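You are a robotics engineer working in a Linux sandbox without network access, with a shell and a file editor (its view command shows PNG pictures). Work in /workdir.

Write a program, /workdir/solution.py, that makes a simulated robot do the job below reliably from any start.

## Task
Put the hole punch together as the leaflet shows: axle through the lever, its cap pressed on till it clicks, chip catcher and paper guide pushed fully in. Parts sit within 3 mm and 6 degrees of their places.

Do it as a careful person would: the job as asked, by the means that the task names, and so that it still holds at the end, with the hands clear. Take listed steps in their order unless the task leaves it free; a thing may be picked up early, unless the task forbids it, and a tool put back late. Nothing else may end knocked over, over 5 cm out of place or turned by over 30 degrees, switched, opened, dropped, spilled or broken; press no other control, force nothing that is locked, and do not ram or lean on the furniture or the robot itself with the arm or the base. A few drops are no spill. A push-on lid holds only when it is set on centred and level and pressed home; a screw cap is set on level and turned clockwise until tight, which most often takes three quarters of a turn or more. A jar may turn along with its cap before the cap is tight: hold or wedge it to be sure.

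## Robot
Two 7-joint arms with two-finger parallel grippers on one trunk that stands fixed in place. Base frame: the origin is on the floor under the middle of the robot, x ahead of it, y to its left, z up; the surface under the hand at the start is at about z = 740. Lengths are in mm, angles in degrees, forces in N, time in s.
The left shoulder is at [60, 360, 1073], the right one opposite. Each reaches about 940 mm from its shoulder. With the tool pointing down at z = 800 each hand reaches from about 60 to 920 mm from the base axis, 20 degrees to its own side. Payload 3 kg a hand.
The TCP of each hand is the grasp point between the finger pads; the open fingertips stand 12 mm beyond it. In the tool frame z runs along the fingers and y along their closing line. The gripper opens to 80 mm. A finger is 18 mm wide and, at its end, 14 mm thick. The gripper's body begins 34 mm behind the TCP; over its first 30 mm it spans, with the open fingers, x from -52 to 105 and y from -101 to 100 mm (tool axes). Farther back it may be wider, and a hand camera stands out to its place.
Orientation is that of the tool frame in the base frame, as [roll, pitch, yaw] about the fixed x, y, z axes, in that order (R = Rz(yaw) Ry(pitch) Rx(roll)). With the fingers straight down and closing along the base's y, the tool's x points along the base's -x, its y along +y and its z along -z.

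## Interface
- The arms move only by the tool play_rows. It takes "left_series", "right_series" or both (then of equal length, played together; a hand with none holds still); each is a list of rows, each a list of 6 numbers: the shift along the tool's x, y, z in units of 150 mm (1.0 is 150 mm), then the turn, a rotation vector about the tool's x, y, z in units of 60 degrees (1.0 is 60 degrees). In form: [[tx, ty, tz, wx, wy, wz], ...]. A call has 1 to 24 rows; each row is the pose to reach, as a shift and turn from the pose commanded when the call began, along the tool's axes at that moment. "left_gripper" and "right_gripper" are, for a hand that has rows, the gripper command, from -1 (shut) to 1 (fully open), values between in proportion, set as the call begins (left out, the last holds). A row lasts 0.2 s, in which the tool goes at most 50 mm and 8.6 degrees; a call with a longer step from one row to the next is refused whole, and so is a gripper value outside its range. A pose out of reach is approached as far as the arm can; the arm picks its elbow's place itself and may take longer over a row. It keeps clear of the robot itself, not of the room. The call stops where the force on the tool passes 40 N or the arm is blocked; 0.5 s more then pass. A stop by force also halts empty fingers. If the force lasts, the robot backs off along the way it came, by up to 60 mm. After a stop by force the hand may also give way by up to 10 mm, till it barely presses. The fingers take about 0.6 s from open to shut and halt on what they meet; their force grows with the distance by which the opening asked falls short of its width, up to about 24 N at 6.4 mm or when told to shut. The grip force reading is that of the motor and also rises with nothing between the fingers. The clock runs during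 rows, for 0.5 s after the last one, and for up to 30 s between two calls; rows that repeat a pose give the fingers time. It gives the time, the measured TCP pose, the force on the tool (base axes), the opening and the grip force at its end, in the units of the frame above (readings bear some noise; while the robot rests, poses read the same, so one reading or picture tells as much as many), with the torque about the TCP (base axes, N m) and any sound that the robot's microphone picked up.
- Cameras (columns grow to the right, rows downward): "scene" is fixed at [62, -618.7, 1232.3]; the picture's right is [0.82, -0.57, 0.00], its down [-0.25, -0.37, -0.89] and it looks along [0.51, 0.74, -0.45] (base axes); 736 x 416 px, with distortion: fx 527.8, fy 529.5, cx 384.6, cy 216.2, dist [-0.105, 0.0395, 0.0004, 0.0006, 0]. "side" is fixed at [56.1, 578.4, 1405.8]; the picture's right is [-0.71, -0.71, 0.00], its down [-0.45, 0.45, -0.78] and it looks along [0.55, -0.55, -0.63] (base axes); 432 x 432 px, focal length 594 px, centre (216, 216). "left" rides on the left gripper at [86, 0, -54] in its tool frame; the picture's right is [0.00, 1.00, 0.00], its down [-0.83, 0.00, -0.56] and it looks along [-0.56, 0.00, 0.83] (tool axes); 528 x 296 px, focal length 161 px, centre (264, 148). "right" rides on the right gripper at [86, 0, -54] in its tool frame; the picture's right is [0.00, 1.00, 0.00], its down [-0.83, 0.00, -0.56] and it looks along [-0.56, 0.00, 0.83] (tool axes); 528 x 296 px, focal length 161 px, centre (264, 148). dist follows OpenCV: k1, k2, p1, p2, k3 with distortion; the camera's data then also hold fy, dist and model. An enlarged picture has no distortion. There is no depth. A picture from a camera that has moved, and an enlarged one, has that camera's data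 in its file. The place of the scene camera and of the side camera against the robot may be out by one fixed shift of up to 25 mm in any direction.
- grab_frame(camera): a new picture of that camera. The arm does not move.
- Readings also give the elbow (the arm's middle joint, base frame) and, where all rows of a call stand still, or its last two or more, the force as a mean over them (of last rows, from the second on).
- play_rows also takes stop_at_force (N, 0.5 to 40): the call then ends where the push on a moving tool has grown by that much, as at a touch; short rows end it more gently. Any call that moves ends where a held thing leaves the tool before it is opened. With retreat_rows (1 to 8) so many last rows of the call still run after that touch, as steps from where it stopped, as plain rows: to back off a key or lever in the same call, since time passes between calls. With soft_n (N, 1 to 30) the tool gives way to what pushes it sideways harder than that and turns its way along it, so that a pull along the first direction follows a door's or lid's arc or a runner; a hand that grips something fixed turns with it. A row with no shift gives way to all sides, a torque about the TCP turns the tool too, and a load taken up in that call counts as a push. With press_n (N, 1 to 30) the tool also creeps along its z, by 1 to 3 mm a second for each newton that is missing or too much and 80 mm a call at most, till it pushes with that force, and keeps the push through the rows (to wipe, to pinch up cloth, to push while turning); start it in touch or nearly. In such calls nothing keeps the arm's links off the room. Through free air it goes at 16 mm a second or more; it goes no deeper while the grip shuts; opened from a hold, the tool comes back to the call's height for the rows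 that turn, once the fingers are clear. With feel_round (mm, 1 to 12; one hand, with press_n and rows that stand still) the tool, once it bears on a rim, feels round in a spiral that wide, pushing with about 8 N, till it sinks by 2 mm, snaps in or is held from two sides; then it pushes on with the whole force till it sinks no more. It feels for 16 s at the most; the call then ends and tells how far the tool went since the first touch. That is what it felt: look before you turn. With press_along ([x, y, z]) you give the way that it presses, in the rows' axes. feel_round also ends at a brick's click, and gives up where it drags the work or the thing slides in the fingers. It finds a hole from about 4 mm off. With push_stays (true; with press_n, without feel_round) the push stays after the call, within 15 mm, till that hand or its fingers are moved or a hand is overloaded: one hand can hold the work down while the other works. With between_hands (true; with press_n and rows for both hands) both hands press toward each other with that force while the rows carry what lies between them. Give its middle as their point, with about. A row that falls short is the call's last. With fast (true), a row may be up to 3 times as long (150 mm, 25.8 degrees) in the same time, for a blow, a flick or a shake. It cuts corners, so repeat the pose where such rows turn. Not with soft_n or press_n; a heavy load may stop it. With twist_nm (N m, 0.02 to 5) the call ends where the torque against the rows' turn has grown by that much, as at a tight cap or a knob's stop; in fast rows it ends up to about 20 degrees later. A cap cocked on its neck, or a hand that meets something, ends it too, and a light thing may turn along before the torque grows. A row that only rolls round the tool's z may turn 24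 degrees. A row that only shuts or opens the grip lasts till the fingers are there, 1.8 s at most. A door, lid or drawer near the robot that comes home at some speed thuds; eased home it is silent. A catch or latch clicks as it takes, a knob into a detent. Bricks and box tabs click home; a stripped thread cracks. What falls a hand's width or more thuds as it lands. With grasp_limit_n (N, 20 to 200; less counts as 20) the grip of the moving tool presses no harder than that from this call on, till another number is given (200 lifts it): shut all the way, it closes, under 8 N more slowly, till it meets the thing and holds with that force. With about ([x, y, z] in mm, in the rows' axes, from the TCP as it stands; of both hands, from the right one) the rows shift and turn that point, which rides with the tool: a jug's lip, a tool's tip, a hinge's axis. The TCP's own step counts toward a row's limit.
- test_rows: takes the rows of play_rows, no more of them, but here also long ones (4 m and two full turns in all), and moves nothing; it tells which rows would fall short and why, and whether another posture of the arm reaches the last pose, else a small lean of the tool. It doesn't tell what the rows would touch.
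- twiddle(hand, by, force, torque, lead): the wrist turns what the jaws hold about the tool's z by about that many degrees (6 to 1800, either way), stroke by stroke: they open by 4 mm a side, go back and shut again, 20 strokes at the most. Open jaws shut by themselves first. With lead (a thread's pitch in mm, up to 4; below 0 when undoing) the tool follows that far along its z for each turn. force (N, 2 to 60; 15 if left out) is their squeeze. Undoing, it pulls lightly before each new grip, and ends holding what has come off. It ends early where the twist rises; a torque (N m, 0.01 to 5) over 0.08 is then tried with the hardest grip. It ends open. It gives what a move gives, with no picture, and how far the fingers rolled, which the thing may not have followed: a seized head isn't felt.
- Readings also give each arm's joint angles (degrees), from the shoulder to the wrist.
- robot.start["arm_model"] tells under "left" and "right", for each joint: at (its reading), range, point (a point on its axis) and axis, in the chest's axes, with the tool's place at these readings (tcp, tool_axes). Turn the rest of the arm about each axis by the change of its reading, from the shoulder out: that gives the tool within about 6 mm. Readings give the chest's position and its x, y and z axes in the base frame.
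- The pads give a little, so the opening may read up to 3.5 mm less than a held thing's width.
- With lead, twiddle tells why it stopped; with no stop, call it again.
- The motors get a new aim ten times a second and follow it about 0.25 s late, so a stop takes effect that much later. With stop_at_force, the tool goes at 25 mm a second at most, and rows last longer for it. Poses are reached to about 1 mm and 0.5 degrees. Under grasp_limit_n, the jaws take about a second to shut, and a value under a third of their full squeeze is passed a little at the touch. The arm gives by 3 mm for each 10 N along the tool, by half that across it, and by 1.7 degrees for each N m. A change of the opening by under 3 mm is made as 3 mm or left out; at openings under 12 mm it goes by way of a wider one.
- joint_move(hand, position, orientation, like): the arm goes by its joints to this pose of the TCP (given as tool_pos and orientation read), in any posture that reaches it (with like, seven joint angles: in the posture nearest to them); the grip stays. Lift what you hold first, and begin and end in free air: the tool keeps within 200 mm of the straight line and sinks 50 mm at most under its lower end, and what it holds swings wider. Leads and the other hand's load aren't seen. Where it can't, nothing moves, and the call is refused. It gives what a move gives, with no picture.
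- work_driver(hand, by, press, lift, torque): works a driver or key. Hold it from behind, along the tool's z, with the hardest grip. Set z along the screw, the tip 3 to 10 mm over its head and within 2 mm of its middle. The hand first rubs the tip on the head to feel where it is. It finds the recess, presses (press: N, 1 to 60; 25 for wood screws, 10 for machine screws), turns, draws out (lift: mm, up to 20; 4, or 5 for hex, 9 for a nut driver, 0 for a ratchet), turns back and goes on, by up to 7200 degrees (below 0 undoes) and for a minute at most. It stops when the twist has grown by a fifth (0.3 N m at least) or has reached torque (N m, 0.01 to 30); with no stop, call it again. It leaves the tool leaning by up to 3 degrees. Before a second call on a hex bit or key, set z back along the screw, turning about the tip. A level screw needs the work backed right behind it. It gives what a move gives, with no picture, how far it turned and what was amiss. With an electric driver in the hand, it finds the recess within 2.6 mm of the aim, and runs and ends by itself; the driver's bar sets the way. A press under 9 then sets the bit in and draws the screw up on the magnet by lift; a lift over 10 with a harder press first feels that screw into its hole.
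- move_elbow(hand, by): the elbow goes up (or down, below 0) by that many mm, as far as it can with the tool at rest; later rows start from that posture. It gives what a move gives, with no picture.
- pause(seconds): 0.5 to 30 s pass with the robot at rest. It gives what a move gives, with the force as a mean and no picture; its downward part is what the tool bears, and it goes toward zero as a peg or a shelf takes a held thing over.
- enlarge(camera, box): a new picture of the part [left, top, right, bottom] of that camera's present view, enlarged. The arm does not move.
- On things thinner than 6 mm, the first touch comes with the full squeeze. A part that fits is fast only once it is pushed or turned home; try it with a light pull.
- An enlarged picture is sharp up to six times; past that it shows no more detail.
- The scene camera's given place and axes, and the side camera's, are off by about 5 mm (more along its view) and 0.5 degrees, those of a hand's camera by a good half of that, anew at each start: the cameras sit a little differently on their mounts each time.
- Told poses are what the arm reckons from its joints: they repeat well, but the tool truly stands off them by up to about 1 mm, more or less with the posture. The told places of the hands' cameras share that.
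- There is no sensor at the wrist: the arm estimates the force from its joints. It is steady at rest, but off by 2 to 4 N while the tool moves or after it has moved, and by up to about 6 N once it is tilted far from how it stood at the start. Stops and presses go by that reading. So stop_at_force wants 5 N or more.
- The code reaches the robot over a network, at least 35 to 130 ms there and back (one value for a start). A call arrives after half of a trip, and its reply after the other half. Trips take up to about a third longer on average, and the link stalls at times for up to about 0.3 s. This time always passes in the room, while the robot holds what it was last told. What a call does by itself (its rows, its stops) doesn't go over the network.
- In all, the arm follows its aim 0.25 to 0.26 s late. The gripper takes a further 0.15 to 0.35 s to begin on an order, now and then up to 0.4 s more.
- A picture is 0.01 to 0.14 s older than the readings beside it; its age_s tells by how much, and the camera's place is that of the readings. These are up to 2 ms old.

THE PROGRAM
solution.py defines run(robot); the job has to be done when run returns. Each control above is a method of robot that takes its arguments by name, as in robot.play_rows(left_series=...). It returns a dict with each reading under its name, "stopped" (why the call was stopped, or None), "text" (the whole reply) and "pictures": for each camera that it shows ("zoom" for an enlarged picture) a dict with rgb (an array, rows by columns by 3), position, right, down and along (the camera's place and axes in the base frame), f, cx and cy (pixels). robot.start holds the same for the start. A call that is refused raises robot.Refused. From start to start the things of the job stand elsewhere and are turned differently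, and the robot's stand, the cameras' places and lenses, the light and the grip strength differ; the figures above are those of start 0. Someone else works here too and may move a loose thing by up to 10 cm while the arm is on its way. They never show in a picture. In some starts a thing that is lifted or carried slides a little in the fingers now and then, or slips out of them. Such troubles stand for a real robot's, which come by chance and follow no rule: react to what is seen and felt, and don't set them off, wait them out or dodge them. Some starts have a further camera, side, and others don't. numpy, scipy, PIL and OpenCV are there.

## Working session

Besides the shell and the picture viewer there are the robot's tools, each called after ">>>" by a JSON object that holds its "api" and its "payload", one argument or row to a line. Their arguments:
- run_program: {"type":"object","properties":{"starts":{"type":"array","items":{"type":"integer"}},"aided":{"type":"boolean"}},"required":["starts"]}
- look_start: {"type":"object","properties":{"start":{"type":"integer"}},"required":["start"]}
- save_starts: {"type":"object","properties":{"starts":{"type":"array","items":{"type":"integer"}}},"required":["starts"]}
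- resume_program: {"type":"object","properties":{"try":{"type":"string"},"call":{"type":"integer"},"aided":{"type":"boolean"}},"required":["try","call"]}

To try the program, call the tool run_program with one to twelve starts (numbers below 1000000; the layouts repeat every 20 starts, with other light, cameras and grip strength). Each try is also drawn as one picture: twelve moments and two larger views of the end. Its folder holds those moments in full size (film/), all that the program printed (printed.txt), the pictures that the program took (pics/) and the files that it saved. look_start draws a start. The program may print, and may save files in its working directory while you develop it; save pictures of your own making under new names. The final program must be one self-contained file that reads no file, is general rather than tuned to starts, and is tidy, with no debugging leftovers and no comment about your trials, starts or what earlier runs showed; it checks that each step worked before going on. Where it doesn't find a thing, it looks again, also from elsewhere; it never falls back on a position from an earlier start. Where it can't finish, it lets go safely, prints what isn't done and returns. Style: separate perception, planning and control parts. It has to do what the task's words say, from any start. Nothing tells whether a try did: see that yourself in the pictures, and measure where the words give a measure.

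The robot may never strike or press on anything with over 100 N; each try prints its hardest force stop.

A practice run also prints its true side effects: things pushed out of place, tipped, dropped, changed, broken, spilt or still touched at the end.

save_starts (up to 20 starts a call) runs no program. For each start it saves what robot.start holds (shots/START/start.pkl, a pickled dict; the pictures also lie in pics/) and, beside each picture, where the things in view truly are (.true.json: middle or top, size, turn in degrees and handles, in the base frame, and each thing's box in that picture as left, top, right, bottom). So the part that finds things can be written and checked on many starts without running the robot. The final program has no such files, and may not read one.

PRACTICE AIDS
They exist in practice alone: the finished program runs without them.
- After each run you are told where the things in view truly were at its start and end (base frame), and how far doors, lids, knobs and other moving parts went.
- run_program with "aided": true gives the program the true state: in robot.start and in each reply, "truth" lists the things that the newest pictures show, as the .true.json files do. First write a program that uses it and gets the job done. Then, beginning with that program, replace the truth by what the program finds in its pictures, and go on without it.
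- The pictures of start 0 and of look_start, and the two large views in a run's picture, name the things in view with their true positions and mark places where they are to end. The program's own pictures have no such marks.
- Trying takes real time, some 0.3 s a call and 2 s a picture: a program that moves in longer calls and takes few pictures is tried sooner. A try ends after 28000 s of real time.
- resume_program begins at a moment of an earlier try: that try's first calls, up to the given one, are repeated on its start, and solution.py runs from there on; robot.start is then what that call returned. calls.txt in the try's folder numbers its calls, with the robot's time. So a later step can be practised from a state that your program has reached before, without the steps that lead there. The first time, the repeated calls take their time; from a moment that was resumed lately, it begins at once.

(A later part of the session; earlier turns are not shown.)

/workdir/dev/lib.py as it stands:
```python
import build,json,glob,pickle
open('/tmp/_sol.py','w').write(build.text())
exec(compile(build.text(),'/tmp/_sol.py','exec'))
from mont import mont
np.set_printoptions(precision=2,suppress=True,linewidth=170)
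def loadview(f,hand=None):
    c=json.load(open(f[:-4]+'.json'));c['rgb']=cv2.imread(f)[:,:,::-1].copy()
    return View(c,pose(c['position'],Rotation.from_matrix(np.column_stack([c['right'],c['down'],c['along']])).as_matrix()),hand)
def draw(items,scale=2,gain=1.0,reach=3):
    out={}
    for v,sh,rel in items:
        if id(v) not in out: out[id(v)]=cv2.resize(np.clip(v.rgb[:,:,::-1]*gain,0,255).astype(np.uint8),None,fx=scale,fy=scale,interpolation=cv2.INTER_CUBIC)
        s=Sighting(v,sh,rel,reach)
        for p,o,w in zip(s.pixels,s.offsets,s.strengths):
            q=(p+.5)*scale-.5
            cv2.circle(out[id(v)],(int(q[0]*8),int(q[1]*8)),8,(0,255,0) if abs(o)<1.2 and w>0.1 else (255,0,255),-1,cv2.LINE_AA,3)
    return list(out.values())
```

```bash
cd /workdir/dev; cat src/50_cell.py src/40_arm.py
```

```text
# ======================================================================================================================
# Control: both arms at the table
# ======================================================================================================================

FAINT = {"cap": 0.16, "spring": 0.2}
CLEAR_HEIGHT = 1060


def cube(centres, half):
    """The corners of a box round each of the points."""
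    return (np.reshape(centres, (-1, 1, 3)) + half * np.array(list(itertools.product((-1, 1), repeat=3)))).reshape(-1, 3)


class Cell:
    """The two arms and what is known of the table; moves among the things and looks at them."""

    def __init__(self, robot):
        self.arms = left, right = Arm(robot, "left"), Arm(robot, "right")
        left.other, right.other = right, left
        self.scene = Scene()

    def travel(self, arm, target, terrain=None, tolerance=6):
        """Takes a hand to a pose, over whatever is in the way; failing that, from a fresh start at its home."""
        terrain = terrain or Terrain(self.scene)
        arm.withdraw()
        for attempt in range(2):
            if attempt:
                self.park(arm, terrain)
            poses = plan_route(arm, terrain, target)
            if poses:
                self.follow(arm, poses)
                if max(gap(arm.tool, target)) < tolerance and not arm.is_cramped():
                    return
        arm.shunned.append(target)
        raise Setback("the arm does not get there")

    @staticmethod
    def follow(arm, poses, **options):
        arm.station = object()
        stopped = arm.play(poses + poses[-1:] * 2, **options)
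        if stopped:
            raise Setback(f"a move was stopped: {stopped}")
        arm.raise_elbow()

    def park(self, arm, terrain=None, yielding=False):
        """Takes a hand home; the other one makes way first if it must and is free to."""
        arm.withdraw()
        for attempt in range(4):
            if gap(arm.tool, arm.home)[0] < 10:
                break
            terrain, other = terrain or Terrain(self.scene), arm.other
            poses = plan_route(arm, terrain, arm.home)
            if poses is None and not (yielding or other.load or other.way_out is not None):
                self.park(other, terrain, True)
                poses = plan_route(arm, terrain, arm.home)
            if poses and attempt < 2:
                self.follow(arm, poses)
            else:
                self.grope_home(arm, terrain, attempt)
        if gap(arm.tool, arm.home)[0] > 100:
            raise Setback("the arm does not get home")
        if np.abs(arm.angles - arm.parked).max() > 40:
            arm.straighten()

    def grope_home(self, arm, terrain, attempt):
        """Heads home when there is no roomy way: by a tight one, by an even turn of all joints, or from high up."""
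        poses = attempt < 2 and plan_route(arm, terrain, arm.home, 5)
        if not poses:
            arm.shift(max((CLEAR_HEIGHT if attempt else 950) - arm.tool[2, 3], 0) * Z, stop_at_force=12)
        if not poses and attempt and arm.tool[2, 3] > CLEAR_HEIGHT - 30:
            arm.straighten()
        else:
            self.follow(arm, poses or joint_route(arm, arm.parked, arm.home), stop_at_force=12)

    def nearer_arm(self, point):
        """The arm on the point's side, with the other one out of its way."""
        arm = self.arms[0 if point[1] > 0.6 * self.scene.board[1, 3] else 1]
        self.park(arm.other)
        return arm

    def picture(self, arm, points):
        return arm.view(arm.enlargement(*arm.framing(points)), self.scene.solids())

    def viewpoints(self, arm, terrain, focus, subjects, distance, eyes=(), way=np.zeros(3)):
        """Tool poses from which a camera sees the subjects well, at the distance or farther off; the best first."""
        other = arm.other
        _, joints, _ = other.kinematics.forward(other.angles[None])
        forearm = Shape()
        forearm.round(joints[0, 3], joints[0, 4], 65, edges=False)
        blockers = self.scene.solids() + other.solids() + [(SHAPES["camera"], other.tool), (forearm.finish(), np.eye(4))]
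        tools = plan_views(arm, terrain, focus, subjects, blockers, eyes, way, distance + np.array([0, 55, 120]))
        if not len(tools):
            raise Setback("there is no place to look from")
        return tools

    def face(self, arm, terrain, tools):
        """Takes a hand near enough to the first of the viewpoints that it can get to."""
        arm.withdraw()
        for tool in tools[:6]:
            poses = plan_route(arm, terrain, tool)
            if poses:
                self.follow(arm, poses)
                distance, angle = gap(arm.tool, tool)
                if distance < 40 and angle < 20:
                    return
                self.park(arm, terrain)
        self.travel(arm, tools[0], terrain, 40)

    def tour(self, arm, focus, subjects, distance, eyes=(), way=np.zeros(3)):
        """Stops at two viewpoints on different sides of the subjects, the better one last."""
        terrain = Terrain(self.scene)
        best = self.viewpoints(arm, terrain, focus, subjects, distance, eyes, way)
        second = self.viewpoints(arm, terrain, focus, subjects, distance, [*eyes, apply(best[0], MOUNT[:3, 3])], way)
        for tools in (second, best):
            self.face(arm, terrain, tools)
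            yield

    def two_views(self, arm, focus, subjects, zone, distance, eyes=()):
        return [self.picture(arm, zone) for _ in self.tour(arm, focus, subjects, distance, eyes)][::-1]

    def get_bearings(self):
        """Calibrates the cameras and finds the frame roughly."""
        for arm in self.arms:
            arm.shift(max(1100 - arm.tool[2, 3], 0) * Z)
            self.follow(arm, between(arm.tool, hand_pose((560, arm.side * 260, 1130), 0, -21)))
            arm.calibrate()
        for x in (560, 400, 700):
            for arm in self.arms:
                self.follow(arm, between(arm.tool, hand_pose((x, arm.side * 260, 1130), 0, -21)))
            spot = blue_spot([arm.wide_view() for arm in self.arms], TABLE_HEIGHT + BOARD_THICKNESS)
            if spot is not None:
                return spot
        raise Setback("the frame is not to be seen")

    def survey(self):
        """Finds the frame and all loose parts from above, and the first time also what stands about them."""
        scene, first = self.scene, self.scene.board is None
        centre = self.get_bearings() - 50 * X if first else scene.board[:3, 3] - 20 * X
        for arm in sorted(self.arms, key=lambda arm: arm.side * (arm.tool[1, 3] - centre[1])):
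            target = hand_pose(centre + (0, arm.side * 170, 380), 0, -21)
            if first:
                self.follow(arm, between(arm.tool, target))
            else:
                self.travel(arm, target, tolerance=20)
            arm.jaws(80)
        wides = [arm.wide_view() for arm in self.arms]
        views = [arm.view(arm.mosaic((37, 100, 163))) for arm in self.arms]
        frame = find_frame(scene, views, blue_spot(wides, centre[2]))
        if frame is None:
            raise Setback("the frame is not to be seen")
        if first:
            scene.board, scene.first_frame = find_board(views, frame), frame
            scene.leaflet, scene.clutter = find_leaflet(scene, wides), find_clutter(scene, wides)
        scene.move_frame(frame)
        find_parts(scene, views)

    def search_at(self, spot, kind):
        """Looks for a kind of part round a spot, from close by."""
        arm, terrain = self.nearer_arm(spot), Terrain(self.scene)
        try:
            self.face(arm, terrain, self.viewpoints(arm, terrain, spot, [(SHAPES["patch"], pose(spot), np.inf)], 250))
        except Setback:
            return
        view = arm.view(arm.mosaic((94, 157)), self.scene.solids())
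        add_parts(self.scene, kind, [top_view(self.scene, view, spot - 150, spot + 150, spot[2] + 6)], 0.25)

    def inspect(self, thing):
        """Looks at a loose part from two sides; tells whether it is there, and corrects its pose."""
        zone = cube(apply(thing.pose, thing.shape.corners), 10)
        subjects = [(thing.shape, thing.pose, np.inf)]
        views = self.two_views(self.nearer_arm(thing.middle), thing.middle, subjects, zone, 155 + thing.shape.extent)
        found = recognise(self.scene, thing, views)
        thing.pose, thing.share = self.scene.snap(thing.kind, found.pose), found.share
        faint = thing.kind in FAINT and thing.middle[2] < self.scene.frame[2, 3] + 40
        return found.share > (FAINT[thing.kind] if faint else 0.25) and self.scene.has_room_for(thing)

    def confirm(self, kind):
        """A loose part of this kind that a close look bears out, if there is one."""
        for thing in self.scene.loose(kind):
            if self.inspect(thing):
                return thing
            self.scene.dismiss(thing)
        return None


# ======================================================================================================================
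# Control: one arm
# ======================================================================================================================

ROWS = 24
RELIEF = 0.4


class Setback(Exception):
    """Something did not go as planned."""


class Arm:
    """An arm with its gripper and camera.

    `load` is the body that it holds, `way_out` the pose by which it leaves, and `shunned` are poses that it did not reach.
    """

    def __init__(self, robot, hand):
        self.robot, self.hand = robot, hand
        self.side = 1 if hand == "left" else -1
        self.kinematics = Kinematics(robot.start, hand)
        self.home = hand_pose((430, self.side * 440, 1100), -self.side * 25, -15)
        self.parked = self.kinematics.postures(self.home[None])[0][0]
        self.mount, self.station, self.shunned = MOUNT, object(), []
        self.load = self.way_out = self.other = None
        self.read(robot.start)

    def read(self, reply):
        rotation = Rotation.from_euler("xyz", reply[self.hand + "_orientation"], degrees=True).as_matrix()
        self.tool = pose(reply[self.hand + "_tool_pos"], rotation)
        self.angles = np.array(reply[self.hand + "_joint angles"], float)
        self.opening = reply[self.hand + "_gripper_width"]
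        self.force = np.array(reply[self.hand + "_force"], float)

    def call(self, control, **arguments):
        """Runs one of the robot's controls; returns why it was stopped, if it was."""
        try:
            self.reply = control(**arguments)
        except self.robot.Refused as refusal:
            raise Setback(f"a move was refused: {refusal}") from refusal
        for arm in (self, self.other):
            arm.read(self.reply)
        return self.reply["stopped"]

    def series(self, poses):
        return {self.hand + "_series": [(as_six(inverse(self.tool) @ p) / np.repeat([150, 60], 3)).tolist() for p in poses]}

    def play(self, poses, **options):
        """Moves through poses, as far as the arm keeps up with them; returns why it was stopped, if it was."""
        for first in range(0, len(poses), ROWS):
            distance, angle = gap(self.tool, poses[first])
            if distance > 49.5 or angle > 8.5:
                break
            stopped = self.call(self.robot.play_rows, **self.series(poses[first:first + ROWS]), **options)
            if stopped:
                return stopped
        return None

    def press(self, shift, other_shift, force):
        """Moves both hands at once until one of them pushes with the force, and eases off; tells whether it clicked."""
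        def move(shares, shifts, **options):
            for arm, offset in zip((self, self.other), shifts):
                options |= arm.series([shifted(arm.tool, share * offset) for share in shares])
            self.call(self.robot.play_rows, **options)

        move(np.arange(1, ROWS + 1) / ROWS, (shift, other_shift), stop_at_force=force)
        clicked = self.clicked()
        for _ in range(3):
            squeeze = (self.other.force - self.force) @ unit(shift) / 2
            if squeeze > 6:
                move((0.5, 1), np.outer((-1, 1), RELIEF * squeeze * unit(shift)))
                clicked = clicked or self.clicked()
        return clicked

    def clicked(self):
        return any(sound in str(self.reply.get("heard")) for sound in ("snap", "click"))

    def line(self, target, step=30.0, **options):
        return self.play(between(self.tool, target, step, step / 4) + [target], **options)

    def shift(self, offset, step=30.0, **options):
        return self.line(shifted(self.tool, offset), step, **options)

    def reach(self, target, step=10.0, **options):
        """Moves straight to a pose nearby and takes up what is left of the way."""
        stopped = self.line(target, step, **options)
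        for _ in range(2):
            distance, angle = gap(self.tool, target)
            if not stopped and distance + 2 * angle > 0.6:
                stopped = self.line(target, step, **options)
        return stopped

    def withdraw(self):
        """Backs out of a tight place, if it is in one."""
        way_out, self.way_out = self.way_out, None
        if way_out is not None:
            self.line(way_out, 8)

    def raise_elbow(self):
        """Brings the elbow back up if it has swung far to one side."""
        for _ in range(3):
            if 45 < abs(self.angles[2]) < 135 and abs(self.angles[1]) > 20:
                self.call(self.robot.move_elbow, hand=self.hand, by=300)

    def is_cramped(self):
        """Whether the wrist has flipped over and is at the end of its range."""
        return self.angles[5] < self.kinematics.low[5] + 10

    def straighten(self):
        """Goes home by its joints and takes up the usual posture again; if that is refused, it tries in short legs."""
        self.station = object()
        for legs in (1, 6):
            postures = np.linspace(self.angles, self.parked, legs + 1)[1:]
            with contextlib.suppress(Setback):
                for posture, tool in zip(postures, self.kinematics.forward(postures)[0]):
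                    self.call(self.robot.joint_move, hand=self.hand, position=tool[:3, 3].tolist(), like=posture.tolist(),
                              orientation=Rotation.from_matrix(tool[:3, :3]).as_euler("xyz", degrees=True).tolist())
                return

    def jaws(self, opening):
        self.play([self.tool] * 3, **{self.hand + "_gripper": float(np.clip(opening / 40 - 1, -1, 1))})

    def balls(self):
        return self.kinematics.balls(self.angles, self.load)

    def solids(self):
        """The hand's shapes and poses, with its load."""
        opening = round(self.opening)
        return [(fingers_shape(opening), self.tool), (SHAPES["palm"], self.tool)] + (
            [(self.load.shape, self.tool @ self.load.pose)] if self.load else [])

    def enlargement(self, centre, zoom):
        half = np.round(WIDE_SIZE / zoom / 2)
        centre = np.round(np.clip(centre, half, WIDE_SIZE - half))
        box = [int(v) for v in np.r_[centre - half, centre + half]]
        return self.robot.enlarge(camera=self.hand, box=box)["pictures"]["zoom"]

    def mosaic(self, rows):
        """One sharp picture from a pair of enlargements at each of these rows of the camera's view."""
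        return stitch([self.enlargement((column, row), 4) for row in rows for column in (204, 324)])

    def framing(self, points):
        """The middle and the zoom of the largest enlargement that shows these points."""
        local = apply(inverse(self.tool @ self.mount), points)
        pixels = np.clip(WIDE_SIZE / 2 + WIDE_FOCAL * local[:, :2] / np.maximum(local[:, 2:], 20), 0, WIDE_SIZE)
        zoom = np.min(WIDE_SIZE / (np.ptp(pixels, axis=0) + 4))
        return (pixels.min(axis=0) + pixels.max(axis=0)) / 2, np.clip(zoom, 1.2, 6)

    def view(self, picture, blockers=()):
        tools = {arm.hand: arm.tool for arm in (self, self.other)}
        blockers = list(blockers) + self.solids() + self.other.solids() + [(SHAPES["camera"], self.other.tool)]
        return View(picture, self.tool @ self.mount, tools, self.station, blockers)

    def wide_view(self):
        return self.view(self.robot.grab_frame(camera=self.hand)["pictures"][self.hand])

    def calibrate(self):
        """Finds the camera's true pose on the tool from pictures of the fingers."""
        shots = []
        for opening, zoom in ((14, 4.0), (80, 2.3)):
            self.jaws(opening)
            self.play([self.tool] * 3)
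            shots.append((View(self.enlargement((264, 218), zoom), np.eye(4)), self.opening))
        self.mount = fit_mount(shots)
```

```bash
cd /workdir/dev; cat src/34_grasps.py src/12_parts.py
```

```text
# ======================================================================================================================
# Planning: grasps and transfers
# ======================================================================================================================

# The lines on which the pads can bear, the best first: a frame at the line's middle whose y is the closing line, the
# line's length, and the part's width there. The spare ones only serve to lay a part down elsewhere.
GRIPS = {
    "spring": [(pose((10, 0, 0)), 20, 13.7)],
    "pin": [(pose((43.1, 0, 0)), 9.8, 15.7)],
    "lever": [(pose((x, 0, z)) @ turn(Y, -15), 18, width) for x, z, width in ((67, 8.7, 34), (82, 12.6, 34), (116, 22.4, 36.6))],
    "axle": [(pose((139.7, 0, 0)), 14, 17.8)],
    "cap": [(pose((8.4, 0, 0)), 16.8, 17.8)],
    "catcher": [(pose((123, 0, 14)), 15.8, 30.4)],
    "guide": [(pose((137.4, 0, 15)), 12.8, 21.4)],
}
SPARE_GRIPS = {
    "spring": [(pose((10, 0, 0)) @ turn(Z, 90), 10, 20)],
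    "lever": [(pose((19.6, y, 6)) @ turn(Z, 90), 20, 65) for y in (-40, 40)],
    "axle": [(pose((94, 0, 0)), 20, 7.7)],
    "catcher": [(pose((85, 0, 6)), 20, 30.6)] + [(pose((123.1, 0, 21)) @ turn(Z, a), 28, 15.8) for a in (-90, 90)],
    "guide": [(pose((85, 0, 6)), 20, 13.1)] + [(pose((137.4, 0, 22)) @ turn(Z, a), 20, 12.8) for a in (-90, 90)],
}
SLACK = 11.0
RIGHTING = 25
COST = operator.attrgetter("cost")


class Seat:
    """Where a part belongs on the frame, and how it gets there.

    It is lined up at each of the `stages`, distances from home of which at most two leave it clear of the frame, and
    may be let go as far as `short` from home. `brace` is where the other hand's fingertips hold the frame against the
    push of `force` newtons, and their opening. `feints` (distance, x, y, roll) take it past one wall at a time.
    """

    def __init__(self, place, way, stages, hands=("left", "right"), short=0, brace=None, force=0, span=0, feints=()):
        self.pose, self.way, self.stages, self.hands = place, way, stages, hands
        self.short, self.brace, self.force, self.span, self.feints = short, brace, force, span, feints

    def mouth(self, side):
        """Where the part enters the frame; of a seat that spans the frame, the end on this side."""
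        return self.before(self.stages[:2][-1])[:3, 3] + side * self.span * (Y - Z / 3)

    def before(self, distance):
        return shifted(self.pose, -distance * self.way)

    def path(self, start, end):
        """The poses by which a part goes from one distance to a smaller one."""
        return [shifted(self.before(distance), (x, y, 0)) @ turn(X, roll)
                for distance, x, y, roll in self.feints if start > distance > end] + [self.before(end)]

    def offsets(self, place):
        """How far a part at a pose on the frame is from home along the way, and how far beside the way."""
        offset = (self.pose - place)[:3, 3]
        return offset @ self.way, np.linalg.norm(np.cross(offset, self.way))


PAST_CHEEKS = [(33, 0, -1.2, 4), (26.5, 0, -1.2, 4), (26.5, 0, 2.3, 4), (21, 0, 1.5, 0)]
INTO_CRADLE = [(9, -1.2, 0, 0), (4.3, -1.2, 0, 0), (4.3, 1.2, 0, 0), (1.5, 1.2, 0, 0)]
SEATS = {
    "spring": [Seat(pose((15, y, 44.6)) @ UPRIGHT, -Z, (20, 8, 0.5)) for y in (-40, 40)],
    "pin": [Seat(pose((15, y, 26.2)) @ UPRIGHT, -Z, (55, 43, 23, 0.5)) for y in (-40, 40)],
    "lever": [Seat(pose((57, 0, 79.1)) @ turn(Z, 180), -Z, (46, 34, 11, 0.3), span=50, feints=PAST_CHEEKS + INTO_CRADLE)],
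    "axle": [Seat(pose((57, 71.4, 79.1)) @ turn(Z, -90), Y, (150, 138), ("right",), 0, ((57, 61, 79), 18), 18)],
    "cap": [Seat(pose((57, 62, 78.6)) @ turn(Z, 90), -Y, (28,), ("left",), 0, ((57, -76, 79), 0), 30)],
    "catcher": [Seat(pose((15, 54.2, 4.4)) @ turn(Z, -90), Y, (132, 120), ("right",), 45, ((6, 61, 15), 16), 27)],
    "guide": [Seat(pose((-43.4, -29.5, 4.4)) @ turn(Z, 90), -Y, (108, 96), ("left",), 0, ((-45, -61, 15), 16), 27)],
}


def pad_insets(points):
    """How far points, given in the tool's frame, lie inside the rim of the finger pads."""
    return np.min([9 - np.abs(points[..., 0]), 12 - points[..., 2], points[..., 2] + 7], axis=0)


class Grasps:
    """Grasps of a part that differ only by a shift: a tool pose in the part's frame, the shifts, and their costs."""

    SHIFTS = np.array([(x, 0, z) for x in range(-6, 11, 2) for z in range(11)], float)

    def __init__(self, kind, rank, grip, angle, yaw):
        line, length, self.width = grip
        self.spare = rank >= len(GRIPS[kind])
        self.tool = line @ turn(Y, angle) @ hand_pose((0, 0, 0), yaw)
        self.shifts = self.SHIFTS * (1, 1, 1 if abs(angle) <= 90 else -1) @ line[:3, :3].T
        back, shifts = inverse(self.tool), (self.shifts @ self.tool[:3, :3])[:, None]
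        self.contact = apply(line, np.outer(np.linspace(-0.5, 0.5, 21) * length, X))
        inset = pad_insets(apply(back, self.contact) - shifts)
        bearing = np.clip(inset / 4, 0, 1).mean(axis=1) * length
        self.costs = np.where(bearing > 2.5, 8 / np.maximum(bearing, 1), np.inf) - 0.01 * inset.max(axis=1) + 0.6 * rank
        layers = (1,) if kind in ROUND else (1, 0.6, 0.2)
        skin = apply(back, np.vstack([SHAPES[kind].skin(7.0) * (1, layer, 1) for layer in layers]))
        for shape, margin in ((fingers_shape(round(self.width + 6)), 1), (SHAPES["palm"], 4), (SHAPES["camera"], 4)):
            near = skin[shape.distance(skin) < 20]
            if len(near):
                self.costs[shape.distance((near - shifts).reshape(-1, 3)).reshape(len(shifts), -1).min(axis=1) < margin] = np.inf


@functools.cache
def grasps_of(kind):
    angles = np.arange(-90, 91, 11.25) if kind in ROUND else np.arange(-180, 180, 15)
    grips = enumerate(GRIPS[kind] + SPARE_GRIPS.get(kind, []))
    families = [Grasps(kind, rank, grip, angle, yaw) for rank, grip in grips for angle in angles for yaw in (0, 180)]
    return [family for family in families if np.isfinite(family.costs).any()]


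def spins(kind, place):
    return [levelled(kind, place) @ turn(X, spin) for spin in range(0, 360, 18)] if kind in ROUND else [place]


def equivalents(kind, place):
    """The poses in which a part would look the same."""
    return spins(kind, place) + [end_for_end(kind, spun) for spun in spins(kind, place) if kind == "spring"]


def rate_holds(arm, terrain, kind, places, approach=STILL):
    """For every grasp, the cost of holding the part at the best of these places, and which place that is.

    With its fingers shut, the hand also has to fit at the places moved by each shift of the approach.
    """
    families = grasps_of(kind)
    table = np.full((len(places), len(families), len(Grasps.SHIFTS)), np.inf)
    least = np.full(len(families), np.inf)
    tools = np.array(places)[:, None] @ np.array([family.tool for family in families])
    chosen = np.argwhere((tools[..., 2, 2] < -0.35) & (np.abs(tools[..., 2, 1]) < 0.4))
    if len(chosen):
        candidates = tools[tuple(chosen.T)]
        costs = reach_costs(arm, candidates, terrain) + 2 * np.abs(candidates[:, 2, 1])
        for (i, j), cost in zip(chosen[costs.argsort()], np.sort(costs)):
            if cost < least[j] + 0.1:
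                usable = np.isfinite(families[j].costs)
                shifts = families[j].shifts[usable] @ places[i][:3, :3].T
                table[i, j, usable] = cost + np.max([terrain.hand_costs(
                    shifted(tools[i, j], back), families[j].width + (2 if back.any() else SLACK), shifts)
                    for back in approach], axis=0)
                least[j] = table[:, j].min()
    return table.min(axis=0), table.argmin(axis=0)


@dataclasses.dataclass
class Transfer:
    """How an arm takes a part from its origin to a goal, with the tool at `grasp` in the part's frame.

    The fingers meet the part at `width`, along the points of `contact`, and may turn it until they are at `narrowest`.
    """

    arm: object
    cost: float
    width: float
    narrowest: float
    grasp: np.ndarray
    origin: np.ndarray
    goal: np.ndarray = None
    seat: Seat = None
    short: float = 0.0
    contact: np.ndarray = None


def best_transfer(arm, kind, origins, goals, takes, gives, seat=None, short=0.0):
    """An arm's best way of taking a part from one of its equivalent poses to one of several others."""
    families = grasps_of(kind)
    costs = np.array([family.costs for family in families]) + takes[0] + gives[0]
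    best = np.unravel_index(costs.argmin(), costs.shape)
    family = families[best[0]]
    return Transfer(arm, costs[best], family.width, family.width - 4.5, shifted(family.tool, family.shifts[best[1]]),
                    origins[takes[1][best]], goals[gives[1][best]], seat, short, family.contact)


def pinches(points):
    """Where the fingers can close on a small part whose skin is given in the tool's axes: TCPs, width and costs."""
    for x in np.arange(points[:, 0].min(), points[:, 0].max() + 1, 4):
        band = points[np.abs(points[:, 0] - x) < 8]
        low, high = band[:, 1].min(), band[:, 1].max()
        contacts = np.array([band[np.abs(band[:, 1] - side) < 0.7].mean(axis=0) for side in (low, high)])
        skew = np.linalg.norm((contacts[0] - contacts[1])[::2]) / (high - low)
        inset = 9 - np.abs(contacts[:, 0] - x).max()
        depths = np.array([-2.0, 0, 1.5, 3, 5][0 if high - low > 13 and skew < 0.1 else 2:])
        if skew < 0.5 and high - low < 80 - SLACK:
            tcps = np.array([(x, (low + high) / 2, contacts[:, 2].max() + depth - 12) for depth in depths])
            yield tcps, high - low, 5 * skew + 2 / inset + 1.2 * np.maximum(3 - depths, 0) ** 1.3 / 2


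def plan_pinch(arms, terrain, thing):
    """A makeshift grasp that does for lifting a small part out of a tight place, or None."""
    skin = apply(thing.pose, thing.shape.skin(1.5))
    tools = np.array([hand_pose(thing.middle + 8 * Z, yaw, tilt) @ turn(X, roll)
                      for yaw in range(0, 360, 15) for tilt in (-40, -25, -12, 0, 12, 25, 40) for roll in (-14, 0, 14)])
    reach = np.array([reach_costs(arm, tools, terrain) for arm in arms]) + 4 * np.abs(tools[:, 2, 1])
    best, least = None, np.inf
    for i in reach.min(axis=0).argsort():
        rotation, effort = tools[i, :3, :3], reach[:, i].min()
        for tcps, width, costs in pinches(skin @ rotation) if effort < least else ():
            if effort + costs.min() < least:
                tcps = tcps @ rotation.T
                costs = effort + costs + terrain.hand_costs(pose(tcps[0], rotation), width + SLACK, tcps - tcps[0])
                if costs.min() < least:
                    least, grasp = costs.min(), inverse(thing.pose) @ pose(tcps[costs.argmin()], rotation)
                    best = Transfer(arms[reach[:, i].argmin()], least, width, 2.0, grasp, thing.pose)
    return best


def resting_poses(scene, terrain, kind):
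    """Free places at which a part can be put down to be gripped anew."""
    shape = SHAPES[kind]
    postures = [turn(Z, heading) for heading in range(0, 360, 45)] + [UPRIGHT] * (kind in ("spring", "cap"))
    for spot in terrain.flat_spots(shape.extent + 30, scene.board[:2, 3] * (1, 0.5) - (130, 0), 3):
        for posture in postures:
            yield scene.settle(kind, pose(spot) @ posture @ pose(-shape.middle), 10 * (kind in ("pin", "axle", "lever")))


def plan_transfer(scene, arms, thing, seats):
    """How to take a part to a free seat, or else to a place from which it can go there next.

    A part that lies on its side is laid down nearly upright, and rights itself.
    """
    kind, terrain = thing.kind, Terrain(scene, [thing])
    origins = equivalents(kind, thing.pose)
    takes = {arm: rate_holds(arm, terrain, kind, origins) for arm in arms}
    endings = []
    for seat, arm in itertools.product(seats, arms):
        for short in {seat.short, seat.short / 2, 0} if arm.hand in seat.hands else ():
            goals = spins(kind, scene.frame @ seat.before(short))
            approach = np.outer(np.arange(0, seat.stages[0] - short + 15, 16), -scene.frame[:3, :3] @ seat.way)
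            costs, which = rate_holds(arm, terrain, kind, goals, approach if seat.brace else STILL)
            costs[[family.spare for family in grasps_of(kind)]] = np.inf
            endings.append((arm, goals, (costs + short / 100, which), seat, short))

    def onward(places, holds):
        return min((best_transfer(arm, kind, places, goals, holds[arm], *rest) for arm, goals, *rest in endings), key=COST)

    best = onward(origins, takes)
    least = best.cost - 2.5
    for place in resting_poses(scene, terrain, kind) if best.cost > 5 else ():
        drops = places = equivalents(kind, place)
        gives = holds = {arm: rate_holds(arm, terrain, kind, places) for arm in arms}
        if kind in ROLLS and abs(thing.pose[2, 1]) > 0.5:
            drops = [scene.settle(kind, place @ turn(X, roll), 0) for roll in (-RIGHTING, RIGHTING)]
            gives = {arm: rate_holds(arm, terrain, kind, drops) for arm in arms}
        first = min((best_transfer(arm, kind, origins, drops, takes[arm], gives[arm]) for arm in arms), key=COST)
        cost = 0.5 * first.cost + onward(places, holds).cost
        if cost < least:
            best, least = first, cost
    if best.cost > 6 and kind in SMALL:
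        best = min(best, plan_pinch(arms, terrain, thing) or best, key=COST)
    return best if np.isfinite(best.cost) else None


def plan_rest(scene, arm, kind):
    """The tool pose at which an arm can best put down what it holds."""
    terrain = Terrain(scene)
    places = [alike for place in resting_poses(scene, terrain, kind) for alike in equivalents(kind, place)]
    tools = np.array(places) @ inverse(arm.load.pose)
    tools = tools[tools[:, 2, 2] < min(-0.35, tools[:, 2, 2].min() + 0.1)]
    costs = reach_costs(arm, tools, terrain) + 2 * np.abs(tools[:, 2, 1])
    costs += np.minimum([terrain.hand_costs(tool, arm.opening + SLACK)[0] for tool in tools], 10)
    return tools[costs.argmin()]


def with_tip_moved(grip, offset):
    """The likeliest pose of a part in the hand if its tip is off by so much: a long part swings, a short one slides."""
    tip = grip[:3, 3]
    swing = np.cross(tip, offset) / (tip @ tip + 60 ** 2)
    return nudge(np.r_[offset - np.cross(swing, tip), np.degrees(swing)]) @ grip


def tool_for(kind, grip, goal, tool):
    """The tool pose that brings a part, held at `grip`, to a goal; a round part spins as little as can be from `tool`."""
    if kind in ROUND:
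        held = tool @ grip
        swing = turn(np.cross(held[:3, 0], goal[:3, 0]), angle_between(held[:3, 0], goal[:3, 0]))
        goal = pose(goal[:3, 3], swing[:3, :3] @ held[:3, :3])
    return goal @ inverse(grip)

# The frame's origin is under its middle, with x toward its back. A loose part's x runs from its leading tip to the end
# by which it is held, and its z is up.

def section(x, half_width, bottom, top, lean=0.0):
    return [(x + lean, -half_width, bottom), (x + lean, half_width, bottom), (x, half_width, top), (x, -half_width, top)]


def frame_shape():
    shape = Shape(3.0)
    shape.box((-75, 75), (-61, 61), (0, 21.1))
    shape.box((40, 75), (-55, 55), (21.1, 67))
    shape.box((40, 43.2), (-55, 55), (67, 70.8))
    shape.box((71, 75), (-55, 55), (67, 73.6))
    for side in (-1, 1):
        shape.box((40, 75), (side * 55, side * 61), (21.1, 94))
        shape.box((2.9, 40), (side * 28.1, side * 52.1), (25, 44.6))
        shape.circle((57, side * 55, 79.1), Y, 4.6)
        shape.circle((57, side * 61, 79.1), Y, 4.6)
        shape.circle((15, side * 40, 44.6), Z, 3.1)
        shape.circle((15, side * 40, 48), Z, 9)
        shape.circle((15, side * 40, 48), Z, 11.25)
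    shape.outline([(-0.7, -61, 4), (30.7, -61, 4), (30.7, -61, 15.8), (-0.7, -61, 15.8)])
    shape.outline([(-50.3, 61, 4), (-36.5, 61, 4), (-36.5, 61, 15.7), (-50.3, 61, 15.7)])
    return shape.finish()


def headed_rod_shape(radius, length, head_radius, head_length, chamfer, spacing):
    shape = Shape(spacing, shiny=True)
    shape.round((0, 0, 0), (2.7, 0, 0), 1.3, radius, rims=(True, False))
    shape.round((2.7, 0, 0), (length - head_length, 0, 0), radius, rims=(False, True))
    shape.round((length - head_length, 0, 0), (length - chamfer, 0, 0), head_radius, rims=(True, chamfer > 0.5))
    shape.round((length - chamfer, 0, 0), (length, 0, 0), head_radius, head_radius - chamfer, edges=False)
    shape.circle((length, 0, 0), X, head_radius - chamfer)
    return shape.finish()


def spring_shape():
    shape = Shape(1.2, detail=2.2, trust=0.05)
    shape.round((1, 0, 0), (19, 0, 0), 6.85)
    for x, end in ((1, 0), (19, 20)):
        shape.round((x, 0, 0), (end, 0, 0), 6.7, 5.8, edges=False)
        shape.circle((end, 0, 0), X, 4.8)
    for x in np.linspace(3, 17, 7):
        shape.stripe((x, 0, 0), X, 6.85)
    return shape.finish()


def cap_shape():
    shape = Shape(1.2)
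    shape.round((0, 0, 0), (16.8, 0, 0), 8.9, rims=(True, False))
    shape.round((16.8, 0, 0), (17.8, 0, 0), 8.9, 7.8, rims=(False, True))
    shape.circle((0, 0, 0), X, 4.6)
    return shape.finish()


def lever_shape():
    shape = Shape(3.0)
    shape.box((-12.9, 12.9), (-53.9, 53.9), (-12, 11.6))
    shape.box((12.9, 52.1), (-53.9, 53.9), (-3.8, 11.6))
    shape.loft(section(52.1, 17, 0, 10), section(100.8, 17, 13.3, 22.2, 2.5))
    shape.loft(section(100.8, 18.3, 14.5, 22.4, 2.5), section(137, 18.3, 24, 31.8, 2.5))
    for side in (-1, 1):
        shape.circle((0, side * 53.9, 0), Y, 4.5)
    return shape.finish()


def catcher_shape():
    shape = Shape(2.5)
    shape.loft(section(0, 12.5, 2, 9), section(4, 15.3, 0, 11))
    shape.box((4, 5.5), (-15.3, 15.3), (0, 11))
    shape.box((5.5, 112.2), (-13.3, 13.3), (0, 2))
    shape.box((112.2, 115.2), (-15.3, 15.3), (0, 11))
    for side in (-1, 1):
        shape.box((5.5, 112.2), (side * 13.3, side * 15.3), (0, 11))
    shape.box((115.2, 131), (-15, 15), (-0.5, 25.7))
    return shape.finish()


def guide_shape():
    shape = Shape(2.5)
    shape.loft(section(0, 4.2, 2, 9), section(4.7, 6.55, 0, 10.8))
    shape.box((4.7, 131), (-6.55, 6.55), (0, 10.8))
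    shape.box((131, 143.8), (-10.7, 10.7), (-0.5, 27.6))
    return shape.finish()


def bushings_shape(shape):
    for y in (-19.3, -66.5):
        shape.round((-100, y, 0), (-100, y, 20), 9, edges=False)
    return shape


def board_shape():
    """The kit's board with its pegs, bushings and rests."""
    shape = bushings_shape(Shape(6.0))
    shape.box((-130, 130), (-290, 290), (-BOARD_THICKNESS, 0))
    for y in (28.5, 76):
        shape.round((-100, y, 0), (-100, y, 7.5), 3, edges=False)
    shape.box((20, 101), (176, 186.5), (0, 7.5), edges=False)
    for y in (-129.5, -209.5):
        for x, height in (((96, 100), 19), ((100, 109), 14.3), ((109, 113), 19)):
            shape.box(x, (y - 7, y + 7), (0, height), edges=False)
    shape.box((-33.5, -6.5), (-261.3, -247.6), (0, 5), edges=False)
    for x in (-33.5, -10.5):
        shape.box((x, x + 4), (-261.3, -247.6), (5, 8), edges=False)
    return shape.finish()


def leaflet_shape():
    """The leaning card, with its origin at the middle of its foot."""
    shape = Shape(12.0)
    shape.loft(section(0, 211, 0, 262, 0) + np.outer((0, 0, 151, 151), X), section(190, 211, 0, 262), edges=False)
    shape.outline(shape.rings[0][0] + 4 * Z)
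    return shape.finish()


def patch_shape():
    """A piece of the ground, for planning views of it."""
    shape = Shape(8.0)
    for radius in (12, 28):
        shape.circle((0, 0, 3), Z, radius)
    return shape.finish()


@functools.cache
def fingers_shape(opening):
    shape = Shape()
    for side in (-1, 1):
        shape.box((-9, 9), side * (opening / 2 + np.array([0, 14])), (-7, 12), edges=False)
        shape.box((-11, 11), side * (opening / 2 + np.array([5, 27])), (-34, -7), edges=False)
    return shape.finish()


def palm_shape():
    """The gripper's body and the wrist, in the tool's frame."""
    shape = Shape()
    shape.box((-20, 20), (-102, 102), (-60, -34), edges=False)
    shape.box((-20, 28), (-102, 102), (-110, -60), edges=False)
    shape.box((-52, -20), (-18, 18), (-86, -47), edges=False)
    shape.round((0, 0, -110), (0, 0, -265), 46, 60, edges=False)
    return shape.finish()


def camera_shape():
    shape = Shape()
    shape.box((76, 110), (-12, 12), (-82, -48), edges=False)
    shape.box((28, 90), (-8, 8), (-100, -74), edges=False)
    return shape.finish()


BOARD_THICKNESS = 8.0

SHAPES = {
    "board": board_shape(),
    "bushings": bushings_shape(Shape()).finish(),
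    "leaflet": leaflet_shape(),
    "patch": patch_shape(),
    "palm": palm_shape(),
    "camera": camera_shape(),
    "frame": frame_shape(),
    "spring": spring_shape(),
    "pin": headed_rod_shape(2.85, 47.7, 7.85, 9.6, 0.3, 1.5),
    "lever": lever_shape(),
    "axle": headed_rod_shape(3.85, 147.4, 8.9, 15.0, 1.0, 2.0),
    "cap": cap_shape(),
    "catcher": catcher_shape(),
    "guide": guide_shape(),
}
```

```bash
cd /workdir/dev; ls ../runs/035_start195* | head -20; cat ../runs/035_start195*/printed.txt | tail -20; W=170 ./tf 035_start195 | grep -n "Setback\|setback\|fit(" | head -60
```

```text
c088_spring.pkl
c1034_catcher.pkl
c1064_catcher.pkl
c134_spring.pkl
c265_spring.pkl
c271_spring.pkl
c329_pin.pkl
c370_spring.pkl
c375_spring.pkl
c380_pin.pkl
c438_pin.pkl
c523_lever.pkl
c581_axle.pkl
c628_cap.pkl
c715_catcher.pkl
c756_catcher.pkl
c793_catcher.pkl
c824_catcher.pkl
c997_catcher.pkl
calls.txt
Setback: the pin does not go in.
Setback: a move was stopped: stopped in row 4 (left hand): the held thing left the tool; the commanded pose is now the measured one.
Setback: a move was stopped: stopped in row 22 (left hand): the held thing left the tool; the commanded pose is now the measured one.
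Setback: the fingers do not get down to the guide.
Setback: the guide cannot be gripped.
Setback: no guide is to be found.
Setback: the fingers do not get down to the guide.
Setback: the guide cannot be gripped.
Setback: no guide is to be found.
Not done: guide
```

```bash
cd /workdir/dev; cat dbg.py; cat show.py; cat ld.py
```

```text
# ---- development tracing
import time, pickle, traceback, os
np.set_printoptions(precision=2, suppress=True, linewidth=200)
_T0 = time.time(); _N = [0]; _LOG = []
_F = open('trace.txt', 'w')
def _say(*a): print('[%d|%.0f]' % (_N[0], time.time() - _T0), *a, flush=True, file=_F)
def _desc(T):
    l, y = lean_and_yaw(T); z = T[:3, 2]
    return '%s lean%.0f@%.0f yaw%.0f' % (np.round(T[:3, 3]).astype(int), np.linalg.norm(l), np.degrees(np.arctan2(z[1], z[0])), y)
def _wrap(cls, name, after=None, before=None):
    f = getattr(cls, name) if cls else globals()[name]
    def g(*a, **k):
        b = before(*a, **k) if before else None
        r = f(*a, **k)
        if after: after(r, b, *a, **k)
        return r
    if cls: setattr(cls, name, g)
    else: globals()[name] = g
def _draw(views, bodies, name):
    ims = []
    for v in views:
        im = np.clip(v.rgb[:, :, ::-1] * min(2.0, 120 / v.rgb.mean()), 0, 255).astype(np.uint8).copy()
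        for b in bodies:
            s = Sighting(v, b.shape, b.carrier(v) @ b.pose, 0.3)
            for p, o, w in zip(s.pixels, s.offsets, s.strengths):
                cv2.circle(im, (int(p[0] * 8), int(p[1] * 8)), 7, (0, 255, 0) if abs(o) < 1.3 and w > 0.1 else (255, 0, 255), -1, cv2.LINE_AA, 3)
        ims.append(cv2.resize(im, (528, 296))[::-1, ::-1])
    cols = min(3, len(ims)); ims += [0 * ims[0]] * (-len(ims) % cols)
    cv2.imwrite('d%03d_%s.jpg' % (_N[0], name), np.vstack([np.hstack(ims[i:i + cols]) for i in range(0, len(ims), cols)]), [1, 90])
_KIND = {id(s): k for k, s in SHAPES.items()}
def _pack(v):
    return dict(rgb=np.clip(v.rgb, 0, 255).astype(np.uint8), f=v.focal, cx=v.centre[0] + .5, cy=v.centre[1] + .5, camera=v.camera, tools=v.tools, station=id(v.station),
                blockers=[(_KIND.get(id(s)) or 2 * np.abs(s.corners[:, 1]).min(), p) for s, p in v.blockers])
_KEEP = []
def _keep(kind, views, **k):
    _KEEP.extend(v.station for v in views)
    pickle.dump(dict(views=[_pack(v) for v in views], **k), open('v%03d_%s.pkl' % (_N[0], kind), 'wb'))
def _scene(sc): return (sc.frame, sc.board, sc.leaflet, sc.clutter, [(t.kind, t.pose, t.seat is not None) for t in sc.things])
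def _gap(arm):
    a, r = arm.kinematics.balls(arm.angles); b, q = arm.other.kinematics.balls(arm.other.angles)
    return round((np.linalg.norm(a[0][:, None] - b[0], axis=2) - r[:, None] - q).min())
def _post(arm): return 'q%s d%s gap %s' % (np.round(arm.angles).astype(int), np.round(arm.angles - arm.kinematics.postures(arm.tool[None])[0][0]).astype(int)[[2, 4, 6]], _gap(arm))
def _call(r, b, arm, control, **k):
    _N[0] += 1
    snd = [l for l in arm.reply['text'].split('\n') if 'heard' in l.lower() or 'short' in l.lower() or 'reach' in l.lower()]
    r = r and r[:18]
    if r or snd or 'stop_at_force' in k and k['stop_at_force'] not in (8, 10):
        _say('  call', arm.hand, {a: v for a, v in k.items() if 'series' not in a}, 'stopped:', r, snd, arm.tool[:3, 3], 'F', arm.force, 'Fo', arm.other.force, 'w', arm.opening)
    odd = [l for l in arm.reply['text'].split('\n') if l and not l.startswith(('stops so far', 'left_', 'right_', 't:', 'chest', 'hardest', 'left joints', 'right joints')) and l not in snd]
    if odd and not r: _say('   text', str(odd)[:200])
    if any('reach' in l for l in snd): _say('   angles', arm.angles, arm.other.angles, 'gap', _gap(arm))
_wrap(Arm, 'call', _call)
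def _count(*a, **k): _N[0] += 1
_wrap(Arm, 'enlargement', _count); _wrap(Arm, 'wide_view', _count)
_wrap(Arm, 'calibrate', lambda r, b, a: _say('mount', a.hand, as_six(inverse(MOUNT) @ a.mount)))
_wrap(Arm, 'reach', lambda r, b, a, t, *x, **k: max(gap(a.tool, t)) > 0.6 and _say('  reach left', as_six(inverse(t) @ a.tool), 'F', a.force))
_wrap(Arm, 'jaws', lambda r, b, a, o: o == 0 and _say('  shut', a.hand, a.opening, a.reply[a.hand + '_finger_force']))
_wrap(Cell, 'survey', lambda r, b, c: _say('survey', as_six(c.scene.frame), ' '.join('%s%s %.2f' % (t.kind, np.round(t.middle).astype(int), t.share) for t in c.scene.things if t.seat is None)))
_LAST = {}
_wrap(None, 'refine', lambda r, b, v, bodies, *a, **k: _LAST.update(views=r, bodies=bodies, raw=v))
def _inspect(r, b, c, t):
    _say('inspect', t.kind, r, t.middle, 'axis', t.pose[:3, 0], 'share %.2f' % t.share)
    _draw(_LAST['raw'], [Body(t.shape, t.pose, None)], 'inspect_' + t.kind); _keep('inspect', _LAST['raw'], part=t.kind, before=b, after=t.pose, scene=_scene(c.scene))
_wrap(Cell, 'inspect', _inspect, lambda c, t: t.pose)
def _plan(p, b, sc, arms, t, seats):
    pickle.dump((_scene(sc), t.kind, t.pose), open('p%03d_plan.pkl' % _N[0], 'wb'))
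    _say('plan', t.kind, p and '%s %.1f %s -> %s g%s %s' % (p.arm.hand, p.cost, _desc(p.origin @ p.grasp), 'PINCH w%.1f' % p.width if p.goal is None else _desc(p.goal @ p.grasp), p.grasp[:3, 3], 'short %.0f' % p.short if p.seat else 'STAGING'))
_wrap(None, 'plan_transfer', _plan)
def _share(r, b, body, views):
    k = _KIND[id(body.shape)]
    if views is not _LAST['views'] or body.hand: return
    _say('  share', k, '%.2f %.0f' % (r[0] / r[1], r[0]), as_six(body.pose) if not body.hand else 'in hand %s' % np.r_[body.pose[:3, 3], body.pose[:3, 0]])
    if k != 'frame': _draw(views, _LAST['bodies'], k + ('%d' % round(10 * body.spreads[0]) if body.hand else ''))
_wrap(Body, 'support', _share)
def _posed(c, arm, views):
    vs = c.sightings if c.sightings[0] is c.last_sight else [c.last_sight] + [copy.copy(v) for v in views[1:]]
    if vs is not c.sightings:
        for v in vs[1:]: v.camera = c.watcher
    _draw(vs, [c.frame, arm.load], _KIND[id(arm.load.shape)])
    return '%.2f' % arm.load.share(vs)
def _premeasure(c, arm, views, again=False):
    _keep('measure', views, last=_pack(c.last_sight), frame=c.frame.pose, watcher=c.watcher, again=again, load=arm.load.pose, part=_KIND[id(arm.load.shape)], hand=arm.hand, trusted=id(arm.station), scene=_scene(c.scene))
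    return c.frame.pose, arm.load.pose
_wrap(Assembly, 'measure', lambda r, b, c, arm, views, **k: _say('measure dframe', as_six(inverse(b[0]) @ c.frame.pose), 'dload', as_six(arm.load.pose @ inverse(b[1])), 'part', (inverse(c.frame.pose) @ arm.tool @ arm.load.pose)[:3, [3, 0]].T.ravel(), _posed(c, arm, views)), _premeasure)
_wrap(Cell, 'two_views', lambda r, b, c, *a: _LAST.update(two=r))
_examine0 = Assembly.examine
def _examine(c, t, *a):
    seat, sc, p = t.seat, _scene(c.scene), t.pose
    try: _examine0(c, t, *a)
    finally:
        _say('examine', t.kind, 'short %.1f share %.2f' % (t.short, t.share), as_six(inverse(c.frame.pose @ seat.pose) @ t.pose))
        _keep('examine', _LAST['two'], part=t.kind, before=p, after=t.pose, frame=c.frame.pose, scene=sc, seat=seat.pose)
Assembly.examine = _examine
def _searched(r, b, c, spot, kind):
    _say('search_at', spot, [(t.middle, round(t.share, 2), round(t.evidence)) for t in c.scene.loose(kind)])
_wrap(Cell, 'search_at', _searched)
SETBACKS = 9
_wrap(Cell, 'face', lambda r, b, c, arm, *a, **k: _say('  face', arm.hand, _desc(arm.tool), _post(arm)))
_wrap(Assembly, 'touch', lambda r, b, c, arm, *a, **k: _say('  touch', arm.hand, _desc(arm.tool), arm.force, _post(arm)))
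_wrap(Body, 'has_slid', lambda r, b, *a: _say('  slid', r))
Cell.follow = staticmethod((lambda f: lambda arm, poses, **k: (f(arm, poses, **k), max(gap(arm.tool, poses[-1])) > 2.5 and _say('  MISS', arm.hand, as_six(inverse(poses[-1]) @ arm.tool), arm.force, _post(arm)))[0])(Cell.follow))
_wrap(Assembly, 'line_up', lambda r, b, c: r or _say('  NOT IN'))
_wrap(Arm, 'raise_elbow', lambda r, b, arm: b is not arm.angles and _say('  elbow', arm.hand, b.round(), _post(arm)), lambda arm: arm.angles)
_wrap(Arm, 'straighten', None, lambda arm: _say('  straighten', arm.hand, _post(arm)))
_wrap(None, 'plan_route', lambda r, b, arm, te, t, *a: r is None and _say('  NOROUTE', arm.hand, _desc(arm.tool), '->', _desc(t), _post(arm)))
_wrap(None, 'add_parts', None, lambda sc, kind, tops, *a: (len(a) < 2 or kind == 'lever') and _keep('search' if len(a) < 2 else 'survey', [t.view for t in tops], part=kind, scene=_scene(sc), level=tops[0].level, low=tops[0].points[0, 0]))
_wrap(Setback, '__init__', lambda r, b, e, *a: _say('SETBACK', *a))
_wrap(Assembly, 'make_room', lambda r, b, c, t: _say('make_room', as_six(c.scene.frame)))
def _checkpoint(r, b, c, t):
    pickle.dump(dict(scene=_scene(c.scene), mounts=[a.mount for a in c.arms], start=_LAST['start']), open('c%03d_%s.pkl' % (_N[0], t.kind), 'wb'))
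_wrap(Assembly, 'secure', _checkpoint)
def _restore(r, b, c, robot):
    _LAST['start'] = {k: robot.start[k] for k in ('arm_model', 'chest position', 'chest axes')}
    if '_CHECK' in globals():
        sc = c.scene; sc.frame, sc.board, sc.leaflet, sc.clutter, th = _CHECK['scene']; sc.first_frame = sc.frame
        for k, p, s in th:
            x = Thing(k, p); sc.things.append(x)
            if s: x.seat = min(SEATS[k], key=lambda q: np.linalg.norm((sc.frame @ q.pose)[:3, 3] - p[:3, 3]))
        for a, m in zip(c.arms, _CHECK['mounts']): a.mount = m
        _N[0] = _CHECK['call']
        if _CHECK.get('quick'):
            w = c.work
            def work():
                c.work = w
                for _ in range(3 * len(c.missing())):
                    if c.missing(): c.fit(c.missing()[0])
                c.clear_hands()
            c.work = work
_wrap(Assembly, '__init__', _restore)
_run = run
def run(robot):
    _say('cwd', os.getcwd(), robot.start['left_tool_pos'])
    if '_setup' in globals(): _setup(robot)
    if '_CHECK' in globals(): robot.start.update(_CHECK['start'])
    try: _run(robot)
    except Exception: _say(traceback.format_exc()[-900:])
_wrap(None, 'with_tip_moved', lambda r, b, g, o: np.any(o) and _say('  PECK', o))
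def _fed(r, b, c):
    _say('  fed', r, (inverse(c.frame.pose) @ c.carried[1].arm.tool @ c.carried[1].arm.load.pose)[:3, 3])
_wrap(Assembly, 'feed_in', _fed)
import sys,glob,cv2,numpy as np
run=sorted(glob.glob('/workdir/runs/'+sys.argv[1]+'*'))[-1]
fs=[f for p in sys.argv[2:] for f in sorted(glob.glob(run+'/d'+p+'*.jpg'))]
tiles=[]
for f in fs:
    im=cv2.imread(f)
    for y in range(0,im.shape[0],296):
        for x in range(0,im.shape[1],528):
            t=im[y:y+296,x:x+528].copy()
            if t.mean()>2:
                cv2.putText(t,f.split('/')[-1][:-4],(3,14),0,0.5,(0,255,255),1);tiles.append(t)
cols=3 if len(tiles)>4 else 2
tiles+=[0*tiles[0]]*(-len(tiles)%cols)
cv2.imwrite('/tmp/m.png',np.vstack([np.hstack(tiles[i:i+cols]) for i in range(0,len(tiles),cols)]));print(len(tiles))
from lib import *
def mkscene(t):
    sc=Scene();sc.frame,sc.board,sc.leaflet,sc.clutter,th=t
    for k,p,s in th:
        x=Thing(k,p);sc.things.append(x)
        if s: x.seat=min(SEATS[k],key=lambda q:np.linalg.norm((sc.frame@q.pose)[:3,3]-p[:3,3]))
    return sc
def mkviews(vs):
    return [View(v,v['camera'],v['tools'],v['station'],[(SHAPES[k] if isinstance(k,str) else fingers_shape(round(k)),p) for k,p in v['blockers']]) for v in vs]
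def rl(run,name):
    f=sorted(glob.glob('/workdir/runs/'+run+'*/'+name+'*.pkl'))[-1];return pickle.load(open(f,'rb'))
def show(views,bodies,name='/tmp/m.png',cols=3):
    ims=[]
    for v in views:
        im=np.clip(v.rgb[:,:,::-1]*min(2.0,120/v.rgb.mean()),0,255).astype(np.uint8).copy()
        for b in bodies:
            s=Sighting(v,b.shape,b.carrier(v)@b.pose,0.3)
            for p,o,w in zip(s.pixels,s.offsets,s.strengths):
                cv2.circle(im,(int(p[0]*8),int(p[1]*8)),7,(0,255,0) if abs(o)<1.3 and w>0.1 else (255,0,255),-1,cv2.LINE_AA,3)
        ims.append(cv2.resize(im,(528,296))[::-1,::-1])
    return ims
def sheet(ims,cols=3,name='/tmp/m.png'):
    ims=list(ims)+[0*ims[0]]*(-len(ims)%cols)
    cv2.imwrite(name,np.vstack([np.hstack(ims[i:i+cols]) for i in range(0,len(ims),cols)]))
def pic(run,n):
    f=glob.glob('/workdir/runs/%s*/pics/%03d_*.png'%(run,n))[0];c=json.load(open(f[:-4]+'.json'));c['rgb']=cv2.imread(f)[:,:,::-1].copy();return c
def told(c): return pose(c['position'],Rotation.from_matrix(np.column_stack([c['right'],c['down'],c['along']])).as_matrix())
```

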